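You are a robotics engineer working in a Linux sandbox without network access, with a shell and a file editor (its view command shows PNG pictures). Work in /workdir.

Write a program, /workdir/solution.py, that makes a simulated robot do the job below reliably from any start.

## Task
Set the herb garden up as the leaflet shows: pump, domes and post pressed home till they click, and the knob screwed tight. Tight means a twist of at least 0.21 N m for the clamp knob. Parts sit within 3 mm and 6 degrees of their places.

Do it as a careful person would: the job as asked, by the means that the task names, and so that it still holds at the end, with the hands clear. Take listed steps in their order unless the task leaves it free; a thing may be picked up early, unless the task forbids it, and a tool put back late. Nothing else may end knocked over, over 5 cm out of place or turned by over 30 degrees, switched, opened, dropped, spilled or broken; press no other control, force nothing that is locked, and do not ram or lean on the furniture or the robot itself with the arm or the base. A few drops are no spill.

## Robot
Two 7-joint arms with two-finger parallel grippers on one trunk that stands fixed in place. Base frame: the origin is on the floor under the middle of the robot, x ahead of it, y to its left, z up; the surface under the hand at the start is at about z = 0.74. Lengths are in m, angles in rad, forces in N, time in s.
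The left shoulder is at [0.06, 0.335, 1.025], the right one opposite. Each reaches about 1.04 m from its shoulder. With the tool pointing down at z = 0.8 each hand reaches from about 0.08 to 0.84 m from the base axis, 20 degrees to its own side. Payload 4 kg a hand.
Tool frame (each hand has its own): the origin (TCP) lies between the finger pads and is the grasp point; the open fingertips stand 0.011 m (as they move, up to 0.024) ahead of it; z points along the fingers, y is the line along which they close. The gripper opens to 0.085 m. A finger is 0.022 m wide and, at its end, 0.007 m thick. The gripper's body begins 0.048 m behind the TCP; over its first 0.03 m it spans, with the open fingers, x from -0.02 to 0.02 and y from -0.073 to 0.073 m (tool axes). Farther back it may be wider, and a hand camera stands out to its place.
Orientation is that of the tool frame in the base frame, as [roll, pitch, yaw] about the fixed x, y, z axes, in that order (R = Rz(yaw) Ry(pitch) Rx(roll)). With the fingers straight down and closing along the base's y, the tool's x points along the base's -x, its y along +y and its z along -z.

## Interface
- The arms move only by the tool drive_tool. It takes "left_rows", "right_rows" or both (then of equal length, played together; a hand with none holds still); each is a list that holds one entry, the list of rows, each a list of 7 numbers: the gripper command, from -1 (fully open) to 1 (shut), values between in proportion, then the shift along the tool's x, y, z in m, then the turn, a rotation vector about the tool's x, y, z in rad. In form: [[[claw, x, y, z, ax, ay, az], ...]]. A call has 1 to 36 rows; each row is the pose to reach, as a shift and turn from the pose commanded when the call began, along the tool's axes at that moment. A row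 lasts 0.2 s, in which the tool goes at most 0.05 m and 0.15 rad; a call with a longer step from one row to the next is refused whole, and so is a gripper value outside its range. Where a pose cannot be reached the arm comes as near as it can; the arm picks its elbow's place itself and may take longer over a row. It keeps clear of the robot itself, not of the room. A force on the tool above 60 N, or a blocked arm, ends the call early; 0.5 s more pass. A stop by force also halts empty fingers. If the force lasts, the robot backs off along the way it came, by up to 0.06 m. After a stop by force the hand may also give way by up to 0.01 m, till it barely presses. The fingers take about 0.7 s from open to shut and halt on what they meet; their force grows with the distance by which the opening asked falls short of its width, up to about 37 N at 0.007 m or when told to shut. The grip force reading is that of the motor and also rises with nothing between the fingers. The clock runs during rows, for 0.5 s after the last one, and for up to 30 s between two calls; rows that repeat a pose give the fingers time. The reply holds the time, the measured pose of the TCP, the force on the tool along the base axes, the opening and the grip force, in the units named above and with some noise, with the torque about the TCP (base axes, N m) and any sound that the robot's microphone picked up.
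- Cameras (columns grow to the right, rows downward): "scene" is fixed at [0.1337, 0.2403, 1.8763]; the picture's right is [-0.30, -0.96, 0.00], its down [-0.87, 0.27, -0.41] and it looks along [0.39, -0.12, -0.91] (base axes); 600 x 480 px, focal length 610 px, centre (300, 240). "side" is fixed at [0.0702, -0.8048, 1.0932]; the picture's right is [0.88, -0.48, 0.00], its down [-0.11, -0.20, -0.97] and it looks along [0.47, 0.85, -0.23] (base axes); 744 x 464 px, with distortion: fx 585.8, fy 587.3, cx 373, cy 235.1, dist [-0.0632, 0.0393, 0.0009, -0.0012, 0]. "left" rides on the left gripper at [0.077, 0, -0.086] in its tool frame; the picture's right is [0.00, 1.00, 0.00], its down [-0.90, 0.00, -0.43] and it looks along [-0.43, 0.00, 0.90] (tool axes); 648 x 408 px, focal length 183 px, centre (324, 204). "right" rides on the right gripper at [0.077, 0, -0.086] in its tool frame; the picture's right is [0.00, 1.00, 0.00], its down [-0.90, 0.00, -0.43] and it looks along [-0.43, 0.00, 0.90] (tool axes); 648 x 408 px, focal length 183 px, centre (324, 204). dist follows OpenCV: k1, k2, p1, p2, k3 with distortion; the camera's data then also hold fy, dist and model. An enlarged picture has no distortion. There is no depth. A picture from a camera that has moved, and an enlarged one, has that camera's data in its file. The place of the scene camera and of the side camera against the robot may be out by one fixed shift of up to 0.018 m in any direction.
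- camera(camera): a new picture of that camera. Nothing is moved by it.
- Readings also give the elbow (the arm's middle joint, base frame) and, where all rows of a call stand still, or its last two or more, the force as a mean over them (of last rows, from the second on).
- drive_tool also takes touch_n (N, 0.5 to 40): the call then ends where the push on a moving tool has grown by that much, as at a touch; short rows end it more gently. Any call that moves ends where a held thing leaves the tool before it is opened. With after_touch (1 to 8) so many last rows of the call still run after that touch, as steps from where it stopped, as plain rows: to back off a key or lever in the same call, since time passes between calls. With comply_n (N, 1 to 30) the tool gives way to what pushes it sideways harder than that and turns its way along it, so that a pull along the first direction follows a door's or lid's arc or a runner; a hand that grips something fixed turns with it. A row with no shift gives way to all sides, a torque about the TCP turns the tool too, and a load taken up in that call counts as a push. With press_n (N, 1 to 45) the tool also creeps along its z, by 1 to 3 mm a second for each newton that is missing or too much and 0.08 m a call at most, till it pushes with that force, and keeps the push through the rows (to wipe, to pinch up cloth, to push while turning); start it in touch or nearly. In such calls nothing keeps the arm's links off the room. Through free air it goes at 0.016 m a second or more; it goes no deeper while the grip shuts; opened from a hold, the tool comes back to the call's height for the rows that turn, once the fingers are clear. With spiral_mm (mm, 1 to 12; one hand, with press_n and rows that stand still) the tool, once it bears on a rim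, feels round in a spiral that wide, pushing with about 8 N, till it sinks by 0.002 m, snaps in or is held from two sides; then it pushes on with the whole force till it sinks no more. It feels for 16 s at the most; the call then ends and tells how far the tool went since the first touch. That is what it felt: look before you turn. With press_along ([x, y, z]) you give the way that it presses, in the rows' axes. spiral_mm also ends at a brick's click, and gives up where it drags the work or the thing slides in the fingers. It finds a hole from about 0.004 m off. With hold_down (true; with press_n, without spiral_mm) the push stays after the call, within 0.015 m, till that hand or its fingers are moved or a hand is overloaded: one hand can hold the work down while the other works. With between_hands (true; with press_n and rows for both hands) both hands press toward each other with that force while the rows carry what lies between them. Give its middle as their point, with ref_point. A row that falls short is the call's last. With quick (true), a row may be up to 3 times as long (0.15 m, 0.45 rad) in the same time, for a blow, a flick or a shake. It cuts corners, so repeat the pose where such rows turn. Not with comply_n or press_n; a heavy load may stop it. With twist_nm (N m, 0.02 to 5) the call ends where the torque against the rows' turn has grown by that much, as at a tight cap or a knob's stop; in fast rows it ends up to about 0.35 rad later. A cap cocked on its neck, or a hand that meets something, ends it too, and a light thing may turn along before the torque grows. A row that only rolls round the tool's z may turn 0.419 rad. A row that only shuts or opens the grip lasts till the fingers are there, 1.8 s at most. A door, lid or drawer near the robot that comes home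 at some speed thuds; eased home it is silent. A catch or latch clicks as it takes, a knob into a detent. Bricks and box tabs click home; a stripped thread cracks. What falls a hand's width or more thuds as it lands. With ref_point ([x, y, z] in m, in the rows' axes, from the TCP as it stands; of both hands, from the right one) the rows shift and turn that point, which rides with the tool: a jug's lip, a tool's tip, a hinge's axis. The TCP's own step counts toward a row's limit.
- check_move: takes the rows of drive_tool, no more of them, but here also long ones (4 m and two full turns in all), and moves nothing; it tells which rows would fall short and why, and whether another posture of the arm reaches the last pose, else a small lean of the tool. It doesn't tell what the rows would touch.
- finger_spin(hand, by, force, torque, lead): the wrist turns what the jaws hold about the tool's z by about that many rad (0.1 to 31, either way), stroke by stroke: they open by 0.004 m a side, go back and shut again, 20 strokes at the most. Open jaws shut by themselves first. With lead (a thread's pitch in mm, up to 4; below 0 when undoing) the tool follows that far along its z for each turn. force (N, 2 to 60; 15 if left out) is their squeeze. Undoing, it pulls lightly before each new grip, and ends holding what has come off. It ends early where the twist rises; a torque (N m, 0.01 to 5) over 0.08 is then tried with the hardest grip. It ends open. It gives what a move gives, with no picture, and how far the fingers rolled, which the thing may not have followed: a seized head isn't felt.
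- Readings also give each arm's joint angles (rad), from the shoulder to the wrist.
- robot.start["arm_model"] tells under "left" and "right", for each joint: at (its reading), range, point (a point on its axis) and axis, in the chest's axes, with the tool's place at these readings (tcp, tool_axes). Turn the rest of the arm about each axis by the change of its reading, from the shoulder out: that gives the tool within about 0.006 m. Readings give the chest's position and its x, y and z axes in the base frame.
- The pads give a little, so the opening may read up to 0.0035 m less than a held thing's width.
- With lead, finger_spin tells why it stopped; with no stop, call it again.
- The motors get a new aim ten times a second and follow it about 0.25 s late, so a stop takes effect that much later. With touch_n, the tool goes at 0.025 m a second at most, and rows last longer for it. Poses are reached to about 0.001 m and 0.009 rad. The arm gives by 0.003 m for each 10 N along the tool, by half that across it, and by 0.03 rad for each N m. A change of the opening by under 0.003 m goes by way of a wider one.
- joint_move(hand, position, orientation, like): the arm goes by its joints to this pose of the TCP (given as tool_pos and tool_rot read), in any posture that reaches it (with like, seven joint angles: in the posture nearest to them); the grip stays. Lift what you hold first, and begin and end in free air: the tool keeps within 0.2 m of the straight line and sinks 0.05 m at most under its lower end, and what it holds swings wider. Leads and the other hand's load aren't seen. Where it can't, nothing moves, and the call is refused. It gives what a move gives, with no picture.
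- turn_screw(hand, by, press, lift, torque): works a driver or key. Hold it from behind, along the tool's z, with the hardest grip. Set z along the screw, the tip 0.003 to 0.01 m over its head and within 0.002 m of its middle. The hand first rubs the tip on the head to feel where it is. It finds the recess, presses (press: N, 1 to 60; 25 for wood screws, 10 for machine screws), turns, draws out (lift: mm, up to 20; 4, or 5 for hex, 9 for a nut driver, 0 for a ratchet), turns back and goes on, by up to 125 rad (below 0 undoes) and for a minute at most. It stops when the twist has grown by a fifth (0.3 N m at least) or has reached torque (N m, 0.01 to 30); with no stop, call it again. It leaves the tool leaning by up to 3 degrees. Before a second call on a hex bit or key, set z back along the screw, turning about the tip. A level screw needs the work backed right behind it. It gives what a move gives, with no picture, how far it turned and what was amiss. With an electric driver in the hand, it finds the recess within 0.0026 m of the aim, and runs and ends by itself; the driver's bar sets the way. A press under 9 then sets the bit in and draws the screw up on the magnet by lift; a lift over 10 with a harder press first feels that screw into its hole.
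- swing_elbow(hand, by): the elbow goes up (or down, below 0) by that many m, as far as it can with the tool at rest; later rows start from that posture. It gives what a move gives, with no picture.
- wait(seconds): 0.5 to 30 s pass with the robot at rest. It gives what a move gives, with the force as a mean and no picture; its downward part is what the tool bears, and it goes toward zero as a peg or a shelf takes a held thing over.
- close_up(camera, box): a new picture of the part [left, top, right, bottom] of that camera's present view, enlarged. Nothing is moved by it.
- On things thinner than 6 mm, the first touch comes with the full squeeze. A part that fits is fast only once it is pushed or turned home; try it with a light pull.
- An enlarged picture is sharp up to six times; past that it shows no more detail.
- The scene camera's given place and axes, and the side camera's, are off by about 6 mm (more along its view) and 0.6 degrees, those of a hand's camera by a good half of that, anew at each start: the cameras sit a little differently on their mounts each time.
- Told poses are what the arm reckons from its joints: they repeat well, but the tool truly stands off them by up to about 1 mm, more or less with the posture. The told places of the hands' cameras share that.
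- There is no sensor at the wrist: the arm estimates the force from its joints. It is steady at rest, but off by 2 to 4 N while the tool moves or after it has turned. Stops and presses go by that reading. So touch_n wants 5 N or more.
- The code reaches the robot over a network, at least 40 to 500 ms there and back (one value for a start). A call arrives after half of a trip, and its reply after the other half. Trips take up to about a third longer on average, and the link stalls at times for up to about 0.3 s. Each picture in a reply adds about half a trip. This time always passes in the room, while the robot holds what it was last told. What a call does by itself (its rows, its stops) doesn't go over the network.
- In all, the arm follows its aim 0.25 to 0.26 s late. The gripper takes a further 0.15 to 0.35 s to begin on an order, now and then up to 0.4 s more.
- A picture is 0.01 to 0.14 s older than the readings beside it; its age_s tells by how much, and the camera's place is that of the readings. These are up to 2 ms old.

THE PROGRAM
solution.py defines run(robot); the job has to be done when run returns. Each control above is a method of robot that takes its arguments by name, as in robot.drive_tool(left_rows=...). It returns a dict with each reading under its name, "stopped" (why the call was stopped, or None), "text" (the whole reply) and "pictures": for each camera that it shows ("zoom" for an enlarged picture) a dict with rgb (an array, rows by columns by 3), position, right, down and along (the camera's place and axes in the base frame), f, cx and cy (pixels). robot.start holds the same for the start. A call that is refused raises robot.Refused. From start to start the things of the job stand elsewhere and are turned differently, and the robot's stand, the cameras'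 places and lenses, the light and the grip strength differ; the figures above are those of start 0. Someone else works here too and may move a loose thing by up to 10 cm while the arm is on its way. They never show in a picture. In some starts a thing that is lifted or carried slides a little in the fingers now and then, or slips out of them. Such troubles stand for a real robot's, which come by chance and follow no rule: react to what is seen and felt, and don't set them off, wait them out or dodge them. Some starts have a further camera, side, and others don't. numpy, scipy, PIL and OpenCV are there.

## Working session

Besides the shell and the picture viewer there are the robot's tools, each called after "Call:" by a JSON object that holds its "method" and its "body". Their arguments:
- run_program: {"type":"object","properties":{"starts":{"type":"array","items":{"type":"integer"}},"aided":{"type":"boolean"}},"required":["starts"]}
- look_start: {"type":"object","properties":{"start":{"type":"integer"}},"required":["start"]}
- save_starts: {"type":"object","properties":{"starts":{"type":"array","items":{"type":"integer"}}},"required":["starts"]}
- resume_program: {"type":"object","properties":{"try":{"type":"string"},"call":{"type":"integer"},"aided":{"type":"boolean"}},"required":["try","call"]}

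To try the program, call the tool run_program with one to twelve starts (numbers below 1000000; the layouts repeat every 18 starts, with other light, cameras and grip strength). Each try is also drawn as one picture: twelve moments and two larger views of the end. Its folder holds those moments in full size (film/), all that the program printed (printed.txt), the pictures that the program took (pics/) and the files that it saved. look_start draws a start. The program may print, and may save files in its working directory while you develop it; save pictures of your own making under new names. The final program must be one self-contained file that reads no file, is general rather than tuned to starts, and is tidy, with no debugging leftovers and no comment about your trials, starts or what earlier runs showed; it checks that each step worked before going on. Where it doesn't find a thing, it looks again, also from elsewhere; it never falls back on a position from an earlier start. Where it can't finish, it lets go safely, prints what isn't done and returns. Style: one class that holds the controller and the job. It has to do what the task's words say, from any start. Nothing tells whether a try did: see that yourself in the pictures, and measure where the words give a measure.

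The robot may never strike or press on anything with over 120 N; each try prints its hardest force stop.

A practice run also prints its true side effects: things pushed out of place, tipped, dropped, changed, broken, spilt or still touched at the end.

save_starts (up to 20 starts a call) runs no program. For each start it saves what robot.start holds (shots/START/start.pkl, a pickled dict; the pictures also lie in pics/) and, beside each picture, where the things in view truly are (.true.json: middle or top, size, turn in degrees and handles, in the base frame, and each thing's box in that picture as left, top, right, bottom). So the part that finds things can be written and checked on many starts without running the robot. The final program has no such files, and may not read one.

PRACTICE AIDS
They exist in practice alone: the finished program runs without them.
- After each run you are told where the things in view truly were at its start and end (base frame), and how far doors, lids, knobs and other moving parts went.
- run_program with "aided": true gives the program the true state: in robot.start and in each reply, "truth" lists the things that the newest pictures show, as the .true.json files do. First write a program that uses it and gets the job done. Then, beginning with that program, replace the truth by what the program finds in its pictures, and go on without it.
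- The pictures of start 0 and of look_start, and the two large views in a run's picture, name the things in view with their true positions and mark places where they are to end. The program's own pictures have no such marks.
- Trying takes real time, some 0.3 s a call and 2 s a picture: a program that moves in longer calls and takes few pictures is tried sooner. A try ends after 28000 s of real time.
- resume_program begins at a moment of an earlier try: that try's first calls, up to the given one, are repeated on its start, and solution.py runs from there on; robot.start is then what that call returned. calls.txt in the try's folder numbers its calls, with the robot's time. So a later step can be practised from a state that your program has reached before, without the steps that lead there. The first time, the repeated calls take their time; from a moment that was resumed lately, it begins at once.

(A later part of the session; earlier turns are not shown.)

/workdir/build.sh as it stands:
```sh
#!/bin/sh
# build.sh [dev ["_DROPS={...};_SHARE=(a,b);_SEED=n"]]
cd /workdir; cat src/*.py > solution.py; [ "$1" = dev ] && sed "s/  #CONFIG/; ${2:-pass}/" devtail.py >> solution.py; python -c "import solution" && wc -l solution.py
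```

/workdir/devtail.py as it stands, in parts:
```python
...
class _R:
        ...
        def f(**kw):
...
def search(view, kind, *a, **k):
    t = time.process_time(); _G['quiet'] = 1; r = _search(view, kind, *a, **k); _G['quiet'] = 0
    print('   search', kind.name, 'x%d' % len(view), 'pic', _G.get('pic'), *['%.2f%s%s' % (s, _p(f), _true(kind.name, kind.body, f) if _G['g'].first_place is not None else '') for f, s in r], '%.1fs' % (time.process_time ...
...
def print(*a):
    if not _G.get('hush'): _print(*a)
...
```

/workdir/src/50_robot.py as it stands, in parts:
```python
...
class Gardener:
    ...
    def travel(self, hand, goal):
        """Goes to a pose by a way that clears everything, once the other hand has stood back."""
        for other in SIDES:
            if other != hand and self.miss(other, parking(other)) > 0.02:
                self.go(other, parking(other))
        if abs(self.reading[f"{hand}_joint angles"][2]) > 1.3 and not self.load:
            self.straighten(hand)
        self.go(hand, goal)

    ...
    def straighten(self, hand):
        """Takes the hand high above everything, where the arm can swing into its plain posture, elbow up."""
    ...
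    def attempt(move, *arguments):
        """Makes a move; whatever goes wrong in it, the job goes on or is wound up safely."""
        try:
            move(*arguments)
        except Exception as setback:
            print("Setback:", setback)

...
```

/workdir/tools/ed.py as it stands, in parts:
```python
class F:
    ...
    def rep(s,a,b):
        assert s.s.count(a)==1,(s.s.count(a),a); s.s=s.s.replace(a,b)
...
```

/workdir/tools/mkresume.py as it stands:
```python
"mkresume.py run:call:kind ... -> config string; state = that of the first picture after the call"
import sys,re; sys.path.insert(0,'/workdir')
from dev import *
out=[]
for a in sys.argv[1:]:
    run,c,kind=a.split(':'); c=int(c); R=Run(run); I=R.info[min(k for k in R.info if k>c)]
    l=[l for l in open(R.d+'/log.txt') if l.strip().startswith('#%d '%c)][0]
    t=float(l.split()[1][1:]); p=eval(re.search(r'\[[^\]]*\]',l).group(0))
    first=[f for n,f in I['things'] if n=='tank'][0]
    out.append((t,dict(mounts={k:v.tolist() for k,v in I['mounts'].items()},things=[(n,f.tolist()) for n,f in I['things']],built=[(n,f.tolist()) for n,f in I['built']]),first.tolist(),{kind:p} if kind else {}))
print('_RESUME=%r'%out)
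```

```bash
cd /workdir && python tools/mkresume.py 040_start78:501:knob 040_start79:411:post 040_start80:429:post 040_start82:525:hood 040_start83:414:hood > tools/res040.txt && ./build.sh dev "$(cat tools/res040.txt)"
```

```text
1952 solution.py
```

Call:
{"method": "resume_program", "body": {"try": "040_start78", "call": 501, "aided": true}}

```text
start 78: the program ran to its end; ended at 1968 s after 205 calls; force stops 0; side effects: none; picture: runs/041_start78/film.png
truly, at the start (base frame, m): herb garden tank middle [0.666, 0.111, 0.78], turned -88.0 degrees; planting deck middle [0.385, 0.286, 0.746], turned 162.0 degrees; net basket middle [0.505, 0.158, 0.765], turned 105.0 degrees; basil seed plug middle [0.472, -0.159, 0.769], turned 167.0 degrees; net basket middle [0.503, 0.04, 0.765], turned 2.0 degrees; basil seed plug middle [0.375, -0.254, 0.769], turned -60.0 degrees; net basket middle [0.592, -0.283, 0.765], turned 94.0 degrees; basil seed plug middle [0.651, -0.117, 0.769], turned 90.0 degrees; grow light hood middle [0.488, 0.519, 0.75], turned -50.0 degrees; water pump middle [0.467, -0.046, 0.755], turned -63.0 degrees; grow dome middle [0.768, -0.27, 0.76], turned 56.0 degrees; grow dome middle [0.746, -0.092, 0.76], turned 29.0 degrees; grow dome middle [0.567, -0.13, 0.76], turned -177.0 degrees; lamp post middle [0.734, 0.335, 0.847], turned -119.0 degrees; clamp knob middle [0.388, 0.12, 0.75], turned 175.0 degrees
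truly, at the end (base frame, m): herb garden tank middle [0.599, 0.111, 0.78], turned -88.0 degrees; planting deck middle [0.582, 0.109, 0.814], turned 92.0 degrees; net basket middle [0.582, 0.11, 0.809], turned 107.0 degrees; basil seed plug middle [0.581, 0.11, 0.817], turned -162.0 degrees; net basket middle [0.584, 0.034, 0.809], turned -7.0 degrees; basil seed plug middle [0.584, 0.034, 0.817], turned -67.0 degrees; net basket middle [0.579, 0.185, 0.809], turned -176.0 degrees; basil seed plug middle [0.579, 0.184, 0.817], turned 153.0 degrees; grow light hood middle [0.611, 0.111, 0.965], turned -88.0 degrees; water pump middle [0.58, 0.148, 0.763], turned -88.0 degrees; grow dome middle [0.584, 0.034, 0.843], turned 75.0 degrees; grow dome middle [0.579, 0.185, 0.843], turned 32.0 degrees; grow dome middle [0.582, 0.11, 0.843], turned 155.0 degrees; lamp post middle [0.647, 0.113, 0.887], turned -87.0 degrees; clamp knob middle [0.647, 0.113, 0.985], turned -164.0 degrees
```

```bash
cd /workdir; grep "PLAN\|Setback\|PUSH\|TAKE\|search\|TRUTH\|END\|Done\|load" runs/041_start78/log.txt | cut -c1-210
```

```text
  TRUTH {'knob': 1} ('knob', [0.346, 0.155, 0.75], 180, 0.74)
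   search knob x1 pic 9 0.66[343.9 155.0 740.0|y-0.0 l0.0] ERR(-2.1 -0.0 0.0 tilt180) 0.9s
   search knob x1 pic 9 0.73[344.1 155.8 760.0|y-0.0 l180.0] ERR(-1.9 0.8 0.0 tilt180) 0.35[553.6 -22.3 834.9|y92.7 l90.0] ERR(207.1 -167.3 84.9 tilt180) 0.08[582.4 -3.7 834.9|y-87.6 l90.0] ERR(236.8 -168.7 84.
   search knob x3 pic 15 0.66[345.9 153.8 760.0|y-0.0 l180.0] ERR(-0.1 -1.2 0.0 tilt180) 2.4s
  PLAN knob [345.9 153.8 760.0|y-0.0 l180.0] NONE
  PLAN knob [345.9 153.8 760.0|y-0.0 l180.0] left grip [ 0.  0. 11.] head 0>30 tilt -25>65 to [611.3 -85.0 755.0|y30.0 l90.0] cost 31.5 1.9s #15
  TAKE True w 30.1
   load knob pic 25 0.70/0.74 (0.6 0.1 0.3|0.3 0.1 -0.0)  ERR(0.8 0.6 -0.7 tilt90)
  PLAN knob [611.3 -85.0 755.0|y30.0 l90.0] NONE
  PLAN knob [611.3 -85.0 755.0|y30.0 l90.0] right grip [ 0.  0. 11.] head 30>0 tilt -12>-12 to [400.0 -80.0 755.0|y-0.0 l90.0] cost 12.1 0.2s #30
  TAKE True w 30.4
   load knob pic 42 0.79/0.80 (0.2 -0.0 1.2|-0.0 -0.8 -0.0)  ERR(-1.0 0.8 0.7 tilt90)
  PLAN knob [400.0 -80.0 755.0|y-0.0 l90.0] right grip [ 0.  0. 11.] head 0>120 tilt -49>40 to [380.0 160.0 740.0|y120.0 l0.0] cost 8.6 0.2s #47
  TAKE True w 30.4
   load knob pic 57 0.65/0.82 (-2.0 -0.1 3.2|0.1 0.7 0.0)  ERR(-0.7 0.1 1.9 tilt1)
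  PLAN knob [380.0 160.0 740.0|y120.0 l0.0] left grip [ 0.  0. 11.] head 15>3 tilt 0>0 to [646.1 113.9 981.0|y107.5 l0.0] cost 0.6 0.5s #62
  TAKE True w 29.4
   load knob pic 74 0.78/0.78 (0.1 -0.1 0.1|0.3 -0.0 -0.0)  ERR(-0.6 -0.5 0.3 tilt0)
Setback: the left hand was stopped: out of reach
Setback: the left hand did not get through: out of reach
Setback: it found no way there; nothing moved
   load knob pic 80 0.79/0.80 (-0.0 -0.1 0.2|0.1 -0.1 -0.0)  ERR(-0.1 0.3 0.3 tilt0)
  TRUTH {'knob': 1} ('knob', [0.38, 0.131, 0.75], 0, 0.74)
   search knob x1 pic 91 0.65[377.4 131.3 740.0|y-0.0 l0.0] ERR(-2.6 0.3 0.0 tilt0) 0.9s
   search knob x1 pic 91 0.65[377.4 131.3 740.0|y-0.0 l0.0] ERR(-2.6 0.3 0.0 tilt0) 0.36[554.6 -22.3 834.9|y95.1 l90.0] ERR(173.7 -143.4 84.9 tilt0) 0.03[582.9 5.5 834.9|y-88.6 l90.0] ERR(203.1 -135.5 84.9 tilt
   search knob x3 pic 97 0.66[379.2 129.6 740.0|y-0.0 l0.0] ERR(-0.8 -1.4 0.0 tilt0) 3.0s
  PLAN knob [379.2 129.6 740.0|y-0.0 l0.0] left grip [ 0.  0. 11.] head -75>3 tilt 0>-0 to [646.1 113.9 981.0|y77.6 l0.0] cost 0.6 0.8s #97
  TAKE True w 29.4
   load knob pic 107 0.78/0.79 (-0.5 1.9 0.0|0.6 0.2 0.0)  ERR(-0.5 -0.5 0.2 tilt0)
Setback: the left hand was stopped: out of reach
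Setback: the left hand did not get through: out of reach
Setback: it found no way there; nothing moved
   load knob pic 113 0.80/0.81 (-0.0 0.1 0.4|0.3 0.1 -0.0)  ERR(-0.7 -0.5 0.0 tilt0)
  TRUTH {'knob': 1} ('knob', [0.381, 0.129, 0.75], 0, 0.74)
   search knob x1 pic 124 0.67[378.6 130.3 740.0|y-0.0 l0.0] ERR(-2.4 1.3 0.0 tilt0) 0.7s
   search knob x1 pic 124 0.67[378.6 130.3 740.0|y-0.0 l0.0] ERR(-2.4 1.3 0.0 tilt0) 0.41[566.6 -0.6 834.9|y-90.8 l90.0] ERR(185.5 -139.6 84.9 tilt0) 0.04[588.8 -3.3 834.9|y-87.7 l90.0] ERR(208.2 -142.3 84.9 ti
   search knob x3 pic 130 0.67[380.4 128.6 740.0|y-0.0 l0.0] ERR(-0.6 -0.4 0.0 tilt0) 2.8s
  PLAN knob [380.4 128.6 740.0|y-0.0 l0.0] left grip [ 0.  0. 11.] head -60>3 tilt 0>0 to [646.1 113.9 981.0|y62.5 l0.0] cost 0.6 0.6s #130
  TAKE True w 30.4
   load knob pic 140 0.78/0.79 (-0.8 1.5 0.1|0.4 0.4 0.0)  ERR(-0.5 0.2 0.1 tilt0)
Setback: the left hand was stopped: out of reach
Setback: the left hand did not get through: out of reach
Setback: it found no way there; nothing moved
   load knob pic 146 0.80/0.81 (0.1 -0.2 0.3|0.1 -0.0 0.0)  ERR(-0.7 -0.6 0.3 tilt1)
  TRUTH {'knob': 1} ('knob', [0.381, 0.099, 0.75], 0, 0.74)
   search knob x1 pic 157 0.69[378.5 99.9 740.0|y-0.0 l0.0] ERR(-2.5 0.9 0.0 tilt0) 0.7s
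   search knob x1 pic 157 0.69[378.5 99.9 740.0|y-0.0 l0.0] ERR(-2.5 0.9 0.0 tilt0) 0.25[551.1 -1.1 834.9|y-68.6 l90.0] ERR(173.7 -109.4 84.9 tilt0) 0.04[586.6 -3.3 834.9|y-86.3 l90.0] ERR(206.2 -112.3 84.9 til
   search knob x3 pic 165 0.65[380.3 98.1 740.0|y-0.0 l0.0] ERR(-0.7 -0.9 0.0 tilt0) 2.0s
  PLAN knob [380.3 98.1 740.0|y-0.0 l0.0] left grip [ 0.  0. 11.] head -75>3 tilt 0>-0 to [646.1 113.9 981.0|y77.5 l0.0] cost 0.6 0.6s #165
  TAKE True w 30.4
   load knob pic 175 0.77/0.79 (-0.5 2.0 -0.2|0.4 0.1 0.0)  ERR(0.3 0.5 0.2 tilt0)
  PUSH knob True click 5 off (-0.2 0.4 -0.0|-0.2 0.1 -0.1) #178 t1738
Done: all parts are home and the knob is tight.
END left [] tight True cpu 63
```

Call:
{"method": "resume_program", "body": {"try": "040_start79", "call": 411, "aided": true}}

```text
start 79: the program ran to its end; ended at 1365 s after 113 calls; force stops 0; side effects: none; picture: runs/042_start79/film.png
truly, at the start (base frame, m): herb garden tank middle [0.637, 0.171, 0.78], turned -90.0 degrees; planting deck middle [0.428, 0.459, 0.746], turned 33.0 degrees; net basket middle [0.758, -0.057, 0.765], turned 88.0 degrees; basil seed plug middle [0.424, -0.115, 0.769], turned -60.0 degrees; net basket middle [0.576, -0.347, 0.765], turned -176.0 degrees; basil seed plug middle [0.666, 0.003, 0.769], turned 78.0 degrees; net basket middle [0.509, -0.117, 0.765], turned 64.0 degrees; basil seed plug middle [0.598, -0.17, 0.769], turned -169.0 degrees; grow light hood middle [0.637, 0.442, 0.75], turned -83.0 degrees; water pump middle [0.419, 0.162, 0.755], turned -23.0 degrees; grow dome middle [0.758, 0.2, 0.76], turned 117.0 degrees; grow dome middle [0.511, 0.112, 0.76], turned 49.0 degrees; grow dome middle [0.795, -0.179, 0.76], turned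 -77.0 degrees; lamp post middle [0.776, 0.365, 0.847], turned -90.0 degrees; clamp knob middle [0.501, 0.188, 0.75], turned -139.0 degrees; packing block middle [0.776, 0.365, 0.757], turned -90.0 degrees
truly, at the end (base frame, m): herb garden tank middle [0.619, 0.17, 0.78], turned -91.0 degrees; planting deck middle [0.601, 0.17, 0.814], turned 89.0 degrees; net basket middle [0.601, 0.171, 0.809], turned 103.0 degrees; basil seed plug middle [0.599, 0.095, 0.817], turned -31.0 degrees; net basket middle [0.602, 0.246, 0.809], turned 176.0 degrees; basil seed plug middle [0.601, 0.171, 0.817], turned 91.0 degrees; net basket middle [0.6, 0.095, 0.809], turned 93.0 degrees; basil seed plug middle [0.602, 0.246, 0.817], turned -78.0 degrees; grow light hood middle [0.632, 0.17, 0.965], turned -90.0 degrees; water pump middle [0.602, 0.208, 0.763], turned 89.0 degrees; grow dome middle [0.602, 0.246, 0.843], turned 71.0 degrees; grow dome middle [0.601, 0.171, 0.843], turned -11.0 degrees; grow dome middle [0.6, 0.095, 0.843], turned -63.0 degrees; lamp post middle [0.667, 0.17, 0.887], turned -91.0 degrees; clamp knob middle [0.667, 0.17, 0.985], turned -123.0 degrees
```

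Call:
{"method": "resume_program", "body": {"try": "040_start82", "call": 525, "aided": true}}

```text
start 82: the program ran to its end; ended at 1767 s after 88 calls; force stops 0; side effects: none; picture: runs/043_start82/film.png
truly, at the start (base frame, m): herb garden tank middle [0.74, 0.117, 0.78], turned -89.0 degrees; planting deck middle [0.45, 0.298, 0.746], turned 7.0 degrees; net basket middle [0.582, 0.1, 0.765], turned 125.0 degrees; basil seed plug middle [0.686, -0.064, 0.769], turned 133.0 degrees; net basket middle [0.755, -0.297, 0.765], turned -34.0 degrees; basil seed plug middle [0.848, -0.191, 0.769], turned -17.0 degrees; net basket middle [0.485, 0.13, 0.765], turned 164.0 degrees; basil seed plug middle [0.519, -0.21, 0.769], turned 68.0 degrees; grow light hood middle [0.706, 0.397, 0.75], turned -90.0 degrees; water pump middle [0.618, 0.192, 0.755], turned 94.0 degrees; grow dome middle [0.563, -0.021, 0.76], turned 89.0 degrees; grow dome middle [0.815, -0.085, 0.76], turned 155.0 degrees; grow dome middle [0.432, -0.243, 0.76], turned -78.0 degrees; lamp post middle [0.893, 0.221, 0.847], turned -70.0 degrees; clamp knob middle [0.681, -0.297, 0.75], turned -129.0 degrees
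truly, at the end (base frame, m): herb garden tank middle [0.605, 0.141, 0.78], turned -89.0 degrees; planting deck middle [0.587, 0.14, 0.814], turned 92.0 degrees; net basket middle [0.587, 0.141, 0.809], turned 111.0 degrees; basil seed plug middle [0.588, 0.14, 0.817], turned 150.0 degrees; net basket middle [0.589, 0.065, 0.809], turned 133.0 degrees; basil seed plug middle [0.589, 0.064, 0.817], turned -15.0 degrees; net basket middle [0.585, 0.215, 0.809], turned -179.0 degrees; basil seed plug middle [0.585, 0.215, 0.817], turned -82.0 degrees; grow light hood middle [0.617, 0.141, 0.965], turned -89.0 degrees; water pump middle [0.586, 0.178, 0.763], turned 91.0 degrees; grow dome middle [0.587, 0.141, 0.843], turned 75.0 degrees; grow dome middle [0.589, 0.065, 0.843], turned 141.0 degrees; grow dome middle [0.585, 0.215, 0.843], turned -131.0 degrees; lamp post middle [0.652, 0.142, 0.887], turned -177.0 degrees; clamp knob middle [0.652, 0.142, 0.985], turned -98.0 degrees
```

Call:
{"method": "resume_program", "body": {"try": "040_start83", "call": 414, "aided": true}}

```text
start 83: the program ran to its end; ended at 1280 s after 70 calls; force stops 0; side effects: none; picture: runs/044_start83/film.png
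truly, at the start (base frame, m): herb garden tank middle [0.759, 0.15, 0.78], turned -79.0 degrees; planting deck middle [0.463, 0.487, 0.746], turned -100.0 degrees; net basket middle [0.571, 0.335, 0.765], turned -80.0 degrees; basil seed plug middle [0.512, 0.144, 0.769], turned -152.0 degrees; net basket middle [0.408, 0.121, 0.765], turned -137.0 degrees; basil seed plug middle [0.806, -0.046, 0.769], turned -25.0 degrees; net basket middle [0.619, 0.138, 0.765], turned -168.0 degrees; basil seed plug middle [0.616, -0.207, 0.769], turned -177.0 degrees; grow light hood middle [0.744, 0.57, 0.75], turned -88.0 degrees; water pump middle [0.717, 0.357, 0.755], turned 82.0 degrees; grow dome middle [0.704, -0.126, 0.76], turned -88.0 degrees; grow dome middle [0.585, 0.023, 0.76], turned -98.0 degrees; grow dome middle [0.504, 0.004, 0.76], turned -62.0 degrees; lamp post middle [0.839, 0.471, 0.847], turned -87.0 degrees; clamp knob middle [0.524, -0.127, 0.75], turned 112.0 degrees
truly, at the end (base frame, m): herb garden tank middle [0.624, 0.172, 0.78], turned -75.0 degrees; planting deck middle [0.607, 0.167, 0.814], turned -75.0 degrees; net basket middle [0.587, 0.239, 0.809], turned -98.0 degrees; basil seed plug middle [0.587, 0.239, 0.817], turned -136.0 degrees; net basket middle [0.627, 0.095, 0.809], turned -76.0 degrees; basil seed plug middle [0.608, 0.167, 0.817], turned -10.0 degrees; net basket middle [0.607, 0.167, 0.809], turned 177.0 degrees; basil seed plug middle [0.628, 0.094, 0.817], turned -177.0 degrees; grow light hood middle [0.635, 0.176, 0.965], turned -76.0 degrees; water pump middle [0.597, 0.204, 0.763], turned 105.0 degrees; grow dome middle [0.587, 0.239, 0.843], turned -144.0 degrees; grow dome middle [0.607, 0.167, 0.843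], turned -143.0 degrees; grow dome middle [0.627, 0.095, 0.843], turned -62.0 degrees; lamp post middle [0.67, 0.185, 0.887], turned -74.0 degrees; clamp knob middle [0.67, 0.185, 0.985], turned 175.0 degrees
```

Call:
{"method": "resume_program", "body": {"try": "040_start80", "call": 429, "aided": true}}

```text
start 80: the program ran to its end; ended at 1939 s after 159 calls; force stops 0; side effects: none; picture: runs/045_start80/film.png
truly, at the start (base frame, m): herb garden tank middle [0.643, 0.183, 0.78], turned -89.0 degrees; planting deck middle [0.408, 0.422, 0.746], turned -83.0 degrees; net basket middle [0.512, -0.298, 0.765], turned 104.0 degrees; basil seed plug middle [0.593, -0.319, 0.769], turned 54.0 degrees; net basket middle [0.705, -0.06, 0.765], turned 91.0 degrees; basil seed plug middle [0.745, 0.048, 0.769], turned 85.0 degrees; net basket middle [0.53, 0.116, 0.765], turned -9.0 degrees; basil seed plug middle [0.56, -0.193, 0.769], turned -96.0 degrees; grow light hood middle [0.629, 0.494, 0.75], turned -88.0 degrees; water pump middle [0.625, 0.345, 0.755], turned -19.0 degrees; grow dome middle [0.63, -0.244, 0.76], turned -91.0 degrees; grow dome middle [0.556, -0.043, 0.76], turned 106.0 degrees; grow dome middle [0.716, -0.181, 0.76], turned 128.0 degrees; lamp post middle [0.735, 0.36, 0.847], turned -90.0 degrees; clamp knob middle [0.537, 0.257, 0.75], turned -132.0 degrees; packing block middle [0.735, 0.36, 0.757], turned -90.0 degrees
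truly, at the end (base frame, m): herb garden tank middle [0.634, 0.226, 0.78], turned -89.0 degrees; planting deck middle [0.617, 0.225, 0.814], turned -89.0 degrees; net basket middle [0.616, 0.225, 0.809], turned 49.0 degrees; basil seed plug middle [0.617, 0.225, 0.817], turned -105.0 degrees; net basket middle [0.618, 0.149, 0.809], turned 93.0 degrees; basil seed plug middle [0.615, 0.3, 0.817], turned 86.0 degrees; net basket middle [0.615, 0.3, 0.809], turned -38.0 degrees; basil seed plug middle [0.619, 0.15, 0.817], turned -90.0 degrees; grow light hood middle [0.646, 0.226, 0.965], turned -89.0 degrees; water pump middle [0.615, 0.263, 0.763], turned -89.0 degrees; grow dome middle [0.615, 0.3, 0.843], turned 36.0 degrees; grow dome middle [0.616, 0.225, 0.843], turned 104.0 degrees; grow dome middle [0.618, 0.149, 0.843], turned 130.0 degrees; lamp post middle [0.682, 0.227, 0.887], turned -88.0 degrees; clamp knob middle [0.682, 0.227, 0.985], turned -128.0 degrees
```

```bash
cd /workdir; grep -n "#7[0-9] \|#8[0-3] " runs/041_start78/log.txt | cut -c1-420; grep -n "#17[2-9] " runs/041_start78/log.txt | cut -c1-300; for r in 042_start79 043_start82 044_start83 045_start80; do echo == $r; grep "PLAN\|Setback\|PUSH\|END\|Done\|leant" runs/$r/log.txt | cut -c1-190; done
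```

```text
75:      #70 t1475.2 l drive 1  [0.3793, 0.1593, 0.7661] F [-1.3, 0.3, -0.5] w 0.0294 q [ 3.  -0.8  2.3  2.2  1.1  0.7 -1.7]
76:      #71 t1476.4 l drive 2  [0.3793, 0.1593, 0.7661] F [-1.6, 0.3, -0.7] w 0.0294 q [ 3.  -0.8  2.3  2.2  1.1  0.7 -1.7]
78:      #72 t1478.2 l drive 5  [0.3794, 0.1594, 0.8414] F [-0.6, 0.8, -2.0] w 0.0294 q [ 2.8 -0.7  2.1  2.1  0.8  0.9 -1.6]
79:      #73 t1483.4 l drive 17  [0.6196, 0.1245, 1.029] F [-0.2, 0.9, -0.9] w 0.0294 q [ 3.1 -1.   1.7  0.9  1.1  1.9 -0.9] left hand out of reach, approached as far as the arm can: row 16 (row 16: joint 1 at its end (1 is at the shoulder); short by 0.01 m and 0.017 rad)
83:      #75 t1488.9 l drive 2  [0.6219, 0.1256, 1.0297] F [0.8, 1.9, -2.3] w 0.0294 q [ 3.1 -1.   1.7  0.9  1.1  1.8 -0.9] left hand out of reach, approached as far as the arm can: row 1 (row 1: joint 1 at its end (1 is at the shoulder); short by 0.013 m and 0.017 rad)
84:      #76 t1489.9 l drive 2  [0.6239, 0.1256, 1.0295] F [-0.7, 1.1, -1.5] w 0.0294 q [ 3.1 -1.   1.7  0.8  1.1  1.8 -0.9] left hand out of reach, approached as far as the arm can: row 1 (row 1: joint 1 at its end (1 is at the shoulder); short by 0.012 m and 0.017 rad)
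86:      #77 t1490.9 l drive 17  [0.6206, 0.1294, 1.0481] F [-1.0, 0.9, -0.9] w 0.0294 q [ 3.1 -1.   1.7  0.8  1.   1.9 -0.9] left hand out of reach, approached as far as the arm can: row 1 (row 1: joint 1 at its end (1 is at the shoulder); short by 0.01 m and 0.017 rad)
88:      #78 t1496.3 l drive 6 15 [0.5365, 0.1606, 1.1207] F [2.0, -0.2, -1.5] w 0.0294 q [ 2.9 -0.8  1.6  1.   0.8  1.9 -1. ]
113:      #79 t1504.1 l drive 17  [0.3786, 0.1304, 0.8414] F [-0.6, -0.9, 1.4] w 0.0294 q [ 2.9 -0.8  1.9  2.1  1.   1.  -1.8]
115:      #81 t1506.2 l drive 3  [0.3777, 0.1298, 0.8016] F [-0.8, 0.0, 1.2] w 0.0294 q [ 2.9 -0.9  2.   2.1  1.1  0.9 -1.8]
116:      #82 t1511.3 l drive 21 7 [0.3789, 0.1304, 0.7662] F [0.9, -0.6, 0.3] w 0.0294 q [ 3.  -1.   2.1  2.1  1.2  0.9 -1.9] stopped in row 21 (left hand): TOUCH
117:      #83 t1512.7 l drive 1  [0.3791, 0.1303, 0.7662] F [0.6, -0.3, -0.2] w 0.0486 q [ 3.  -1.   2.1  2.1  1.2  0.9 -1.9]
261:      #172 t1721.6 l drive 2  [0.382, 0.0973, 0.7667] F [-0.2, -2.0, 0.2] w 0.0304 q [ 0.5  0.7 -0.2  2.   0.2  0.5  0.5]
263:      #173 t1723.6 l drive 6  [0.3817, 0.0978, 0.8416] F [0.2, -3.2, -2.6] w 0.0304 q [ 0.4  0.5 -0.2  2.   0.2  0.7  0.5]
264:      #174 t1728.7 l drive 19  [0.6293, 0.1242, 1.0277] F [-2.0, -0.3, 1.1] w 0.0304 q [ 0.4  0.8  0.   0.8 -0.   1.6 -0.4]
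268:      #176 t1733.7 l drive 2  [0.6498, 0.1133, 1.0284] F [-0.7, -1.4, 0.7] w 0.0304 q [ 0.4  0.8  0.   0.6 -0.   1.7 -0.4]
269:      #177 t1735.3 l drive 4 8 [0.65, 0.1137, 1.0189] F [0.6, 1.4, -1.7] w 0.0304 q [ 0.4  0.8  0.   0.7 -0.   1.6 -0.4]
270:      #178 t1738.4 l drive 12 7 [0.6489, 0.1131, 1.0075] F [-0.9, -1.0, 3.1] w 0.0304 q [ 0.4  0.8  0.   0.7 -0.   1.6 -0.4] stopped in row 12 (left hand): TOUCH
271:  PUSH knob True click 5 off (-0.2 0.4 -0.0|-0.2 0.1 -0.1) #178 t1738
272:      #179 t1739.8 l drive 1  [0.6489, 0.1131, 1.0075] F [-0.5, -1.1, 2.4] w 0.0403 q [ 0.4  0.8  0.   0.7 -0.   1.6 -0.4]
== 042_start79
  PLAN post [764.9 338.7 773.8|y-2.8 l0.0] left grip [  0.   0. 158.] head -3>-0 tilt 25>25 to [666.7 171.4 785.0|y-0.4 l0.0] cost 0.4 0.1s #15
  PUSH post True click 5 off (0.2 -0.2 -0.1|0.0 -0.2 -0.3) #30 t1028
  PLAN hood [606.4 440.9 740.0|y-83.5 l0.0] left grip [ 0. 37. 10.] head 7>-1 tilt 0>-0 to [601.2 170.6 955.0|y-90.7 l0.0] cost 0.0 0.2s #34
  PUSH hood True click 5 off (0.1 0.3 0.4|-0.0 0.1 -0.0) #48 t1060
  PLAN knob [499.8 188.5 740.0|y-0.0 l0.0] left grip [ 0.  0. 11.] head -45>-1 tilt 12>12 to [667.4 169.6 981.0|y44.4 l0.0] cost 0.7 1.1s #52
  PUSH knob True click 5 off (-0.4 0.0 0.4|0.0 -0.1 0.2) #65 t1088
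  PLAN hood [601.6 171.9 955.0|y-92.6 l0.0] left grip [-32.   0.  10.] head -93>-93 tilt 0>-0 to [601.6 171.9 955.0|y-92.6 l0.0] cost 2.8 0.5s #88
Done: all parts are home and the knob is tight.
END left [] tight True cpu 90
== 043_start82
  PLAN hood [410.6 128.9 762.1|y119.8 l90.0] left grip [ 0. 58. 10.] head 30>-120 tilt -25>65 to [515.0 -285.9 740.0|y-30.0 l0.0] cost 22.2 0.2s #15
  PLAN hood [515.0 -285.9 740.0|y-30.0 l0.0] left grip [-32.   0.  10.] head -30>-89 tilt 12>12 to [587.9 139.6 955.0|y-88.5 l0.0] cost 1.0 0.2s #30
  PUSH hood True click 5 off (0.1 0.8 -0.0|0.4 0.1 0.0) #44 t1485
  PLAN knob [681.5 -298.3 740.0|y-0.0 l0.0] right grip [ 0.  0. 11.] head -30>32 tilt 25>25 to [652.0 141.6 981.0|y62.0 l0.0] cost 0.9 0.4s #48
  PUSH knob True click 5 off (-0.6 0.4 -0.0|-0.1 0.1 -0.1) #62 t1529
Done: all parts are home and the knob is tight.
END left [] tight True cpu 33
== 044_start83
  PLAN hood [829.8 454.3 740.0|y-91.5 l0.0] left grip [ 0. 37. 10.] head -1>16 tilt 25>25 to [606.2 166.8 955.0|y-74.3 l0.0] cost 0.7 0.1s #15
  PUSH hood True click 5 off (-0.0 -0.1 -0.7|0.3 -0.1 0.0) #29 t1023
  PLAN knob [524.4 -127.6 740.0|y-0.0 l0.0] left grip [ 0.  0. 11.] head -75>16 tilt 12>12 to [670.7 184.9 981.0|y90.7 l0.0] cost 0.2 0.5s #33
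  PUSH knob True click 5 off (0.2 0.0 0.3|0.0 0.0 -0.0) #46 t1058
Done: all parts are home and the knob is tight.
END left [] tight True cpu 43
== 045_start80
  PLAN post [722.6 333.7 773.8|y-6.4 l0.0] left grip [  0.   0. 158.] head -6>1 tilt 12>12 to [682.8 226.1 785.0|y1.2 l0.0] cost 0.1 0.2s #85
  PUSH post True click 5 off (0.6 0.3 -0.6|0.1 -0.2 -0.2) #100 t1641
  PLAN hood [598.6 493.7 740.0|y-89.4 l0.0] left grip [ 0. 37. 10.] head 1>1 tilt 0>0 to [616.3 225.3 955.0|y-88.7 l0.0] cost 0.0 0.2s #104
  PUSH hood True click 5 off (0.2 -0.0 -0.7|0.4 -0.0 0.1) #118 t1677
  PLAN knob [537.3 257.5 740.0|y-0.0 l0.0] left grip [ 0.  0. 11.] head -150>-119 tilt -25>-25 to [682.6 226.7 981.0|y31.4 l0.0] cost 1.9 2.0s #122
  PUSH knob True click 5 off (0.6 0.1 -0.2|0.1 -0.2 0.0) #135 t1712
Done: all parts are home and the knob is tight.
END left [] tight True cpu 660
```

```bash
cd /workdir && grep " l drive\| l joint\|Setback" runs/041_start78/log.txt | awk '{ $1=$1; print }' | sed 's/F \[.*\] w/w/' | cut -c1-150 | awk 'NR>=14 && NR<=22 || NR>=36 && NR<=45 || NR>=62 && NR<=70 || NR>=88 && NR<=100'; echo; echo "how often in normal runs:"; for f in runs/03[3-9]_*/log.txt runs/028_*/log.txt; do python - "$f" <<'E'
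import sys,re
n=0;j=0
for l in open(sys.argv[1]):
    m=re.search(r' q \[([^\]]*)\]',l)
    if m:
        q=[float(x) for x in m.group(1).split()]
        n+=abs(q[0])>2.4
    j+=' joint ' in l[:40]
if n or j>2: print(sys.argv[1],n,j)
E
done
```

```text
#27 t1369.5 l drive 21 7 [0.6054, -0.0892, 0.7599] w 0.0301 q [ 1.5 1.6 1.2 1. -0.1 0.9 -1.7] stopped in row 21 (left hand): TOUCH
#28 t1371.1 l drive 1 [0.6054, -0.0892, 0.7598] w 0.048 q [ 1.5 1.6 1.2 1. -0.1 0.9 -1.7]
#29 t1372.3 l drive 2 [0.6054, -0.0892, 0.7599] w 0.048 q [ 1.5 1.6 1.2 1. -0.1 0.9 -1.7]
#30 t1374.3 l drive 6 [0.6047, -0.0894, 0.8357] w 0.048 q [ 1.5 1.5 1.2 1.1 -0. 0.9 -1.6]
#31 t1384.1 l drive 36 [0.2611, 0.6009, 1.1027] w 0.048 q [ 0.6 -0.3 1.3 1.7 0.2 1.4 -0.4]
#32 t1385.7 l drive 4 [0.2004, 0.6001, 1.1001] w 0.048 q [ 0.5 -0.3 1.3 1.7 0.3 1.5 -0.4]
#65 t1466.8 l drive 23 [0.38, 0.1595, 0.8418] w 0.048 q [ 2.9 -0.6 2.2 2.1 0.7 0.8 -1.4]
#67 t1468.3 l drive 1 [0.3797, 0.16, 0.8316] w 0.048 q [ 2.9 -0.6 2.2 2.1 0.7 0.8 -1.4]
#68 t1471.9 l drive 13 12 [0.3798, 0.1597, 0.7716] w 0.048 q [ 3. -0.8 2.3 2.2 1. 0.7 -1.7]
#81 t1506.2 l drive 3 [0.3777, 0.1298, 0.8016] w 0.0294 q [ 2.9 -0.9 2. 2.1 1.1 0.9 -1.8]
#82 t1511.3 l drive 21 7 [0.3789, 0.1304, 0.7662] w 0.0294 q [ 3. -1. 2.1 2.1 1.2 0.9 -1.9] stopped in row 21 (left hand): TOUCH
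#83 t1512.7 l drive 1 [0.3791, 0.1303, 0.7662] w 0.0486 q [ 3. -1. 2.1 2.1 1.2 0.9 -1.9]
#84 t1513.9 l drive 2 [0.3791, 0.1303, 0.7662] w 0.0486 q [ 3. -1. 2.1 2.1 1.2 0.9 -1.9]
#85 t1516.0 l drive 6 [0.3791, 0.1299, 0.8414] w 0.0486 q [ 2.9 -0.8 1.9 2.1 1. 1. -1.8]
#86 t1521.6 l drive 24 [0.1996, 0.5999, 1.0995] w 0.0486 q [ 0.9 -0.7 1. 1.7 0.6 1.8 -0.9]
#92 t1530.5 l drive 14 [0.3411, 0.2436, 1.0496] w 0.0848 q [ 1.7 -0.2 1.3 1.9 0.2 1.3 -1.2]
#94 t1534.8 l drive 15 [0.3038, 0.184, 1.0497] w 0.0848 q [ 1.9 -0.5 0.8 2.1 0.6 1.2 -0.7]
#96 t1539.1 l drive 15 [0.2674, 0.1243, 1.0499] w 0.0848 q [ 2.6 -0.6 1.2 1.9 0.6 1.5 0.3]
#98 t1546.6 l drive 12 [0.379, 0.1301, 0.8409] w 0.0486 q [ 2.9 -0.9 1.9 2.1 1. 1. -0.2]
#115 t1590.8 l drive 21 7 [0.3818, 0.1295, 0.7657] w 0.0294 q [ 3. -1. 2.1 2.1 1.2 0.9 -1.9] stopped in row 21 (left hand): TOUCH
#116 t1592.2 l drive 1 [0.3818, 0.1295, 0.7657] w 0.0486 q [ 3. -1. 2.1 2.1 1.2 0.9 -1.9]
#117 t1593.4 l drive 2 [0.3818, 0.1295, 0.7658] w 0.0486 q [ 3. -1. 2.1 2.1 1.2 0.9 -1.9]
#118 t1595.4 l drive 6 [0.3822, 0.1303, 0.8406] w 0.0486 q [ 2.9 -0.8 1.9 2.1 1. 1. -1.8]
#119 t1601.1 l drive 24 [0.1986, 0.6004, 1.0993] w 0.0486 q [ 0.9 -0.8 1. 1.7 0.7 1.8 -1. ]
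#125 t1609.2 l drive 14 [0.3412, 0.243, 1.0497] w 0.0848 q [ 1.8 -0.2 1.3 1.9 0.2 1.3 -1.3]
#127 t1613.5 l drive 15 [0.3047, 0.1836, 1.0498] w 0.0848 q [ 1.9 -0.6 0.8 2.1 0.6 1.2 -0.8]
#129 t1617.8 l drive 15 [0.2675, 0.1234, 1.0499] w 0.0848 q [ 2.7 -0.7 1.1 1.9 0.6 1.6 0.2]
#131 t1625.2 l drive 14 [0.3799, 0.1284, 0.8409] w 0.0486 q [ 2.9 -0.8 1.9 2.1 1. 1. -0.4]
#149 t1671.3 l drive 1 [0.3816, 0.0991, 0.7659] w 0.0483 q [ 3. -1. 2. 2.1 1.2 1. -1.7]
#150 t1672.5 l drive 2 [0.3816, 0.0991, 0.7659] w 0.0483 q [ 3. -1. 2. 2.1 1.2 1. -1.7]
#151 t1674.5 l drive 6 [0.3824, 0.0996, 0.8407] w 0.0483 q [ 2.9 -0.9 1.9 2. 1. 1.1 -1.6]
#152 t1680.5 l drive 26 [0.1999, 0.6001, 1.1] w 0.0483 q [ 0.9 -0.8 1. 1.7 0.7 1.8 -1. ]
#158 t1689.0 l drive 15 [0.3493, 0.2149, 1.0496] w 0.0851 q [ 2. -0.2 1.5 1.9 0.2 1.3 -1.3]
#160 t1692.2 l drive 10 [0.4209, 0.3808, 1.1389] w 0.0851 q [ 2. -0.6 1.4 1.5 0.6 1.8 -0.5]
#161 t1698.5 l joint 0 [0.4194, 0.3798, 1.14] w 0.0851 q [-0.1 0.1 0.1 1.4 -0. 1.6 0.1]
#162 t1701.8 l drive 12 [0.309, 0.1581, 1.0504] w 0.0851 q [ 0.2 -0.2 -0.3 2.1 -0.1 1. 0.2]
#164 t1706.1 l drive 15 [0.268, 0.1009, 1.0502] w 0.0851 q [ 0.4 0. -0.4 1.8 0. 1.3 1.1]
#166 t1712.3 l drive 12 [0.3802, 0.0983, 0.8417] w 0.0483 q [ 0.4 0.5 -0.2 2. 0.2 0.7 0.5]
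#168 t1713.9 l drive 1 [0.3806, 0.0977, 0.831] w 0.0483 q [ 0.5 0.5 -0.2 2. 0.2 0.7 0.5]
#169 t1717.1 l drive 12 12 [0.3815, 0.0973, 0.771] w 0.0483 q [ 0.5 0.7 -0.2 2. 0.2 0.5 0.5]
#170 t1718.5 l drive 3 12 [0.3819, 0.0973, 0.7666] w 0.0483 q [ 0.5 0.7 -0.2 2. 0.2 0.5 0.5]

how often in normal runs:
runs/034_start62/log.txt 0 9
runs/028_start43/log.txt 0 3
```

```bash
cd /workdir && python - <<'E'
import sys; sys.path.insert(0,'tools')
from ed import F
with F('src/50_robot.py') as f:
    f.rep('''        if abs(self.reading[f"{hand}_joint angles"][2]) > 1.3 and not self.load:
            self.straighten(hand)
''','''        lean, twist = self.reading[f"{hand}_joint angles"][1:3]
        if (lean < -0.55 or abs(twist) > 1.3) and not self.load:
            self.attempt(self.straighten, hand)
''')
E
./build.sh; awk 'length>120{print FILENAME": "FNR}' src/*.py
```

```text
1827 solution.py
```

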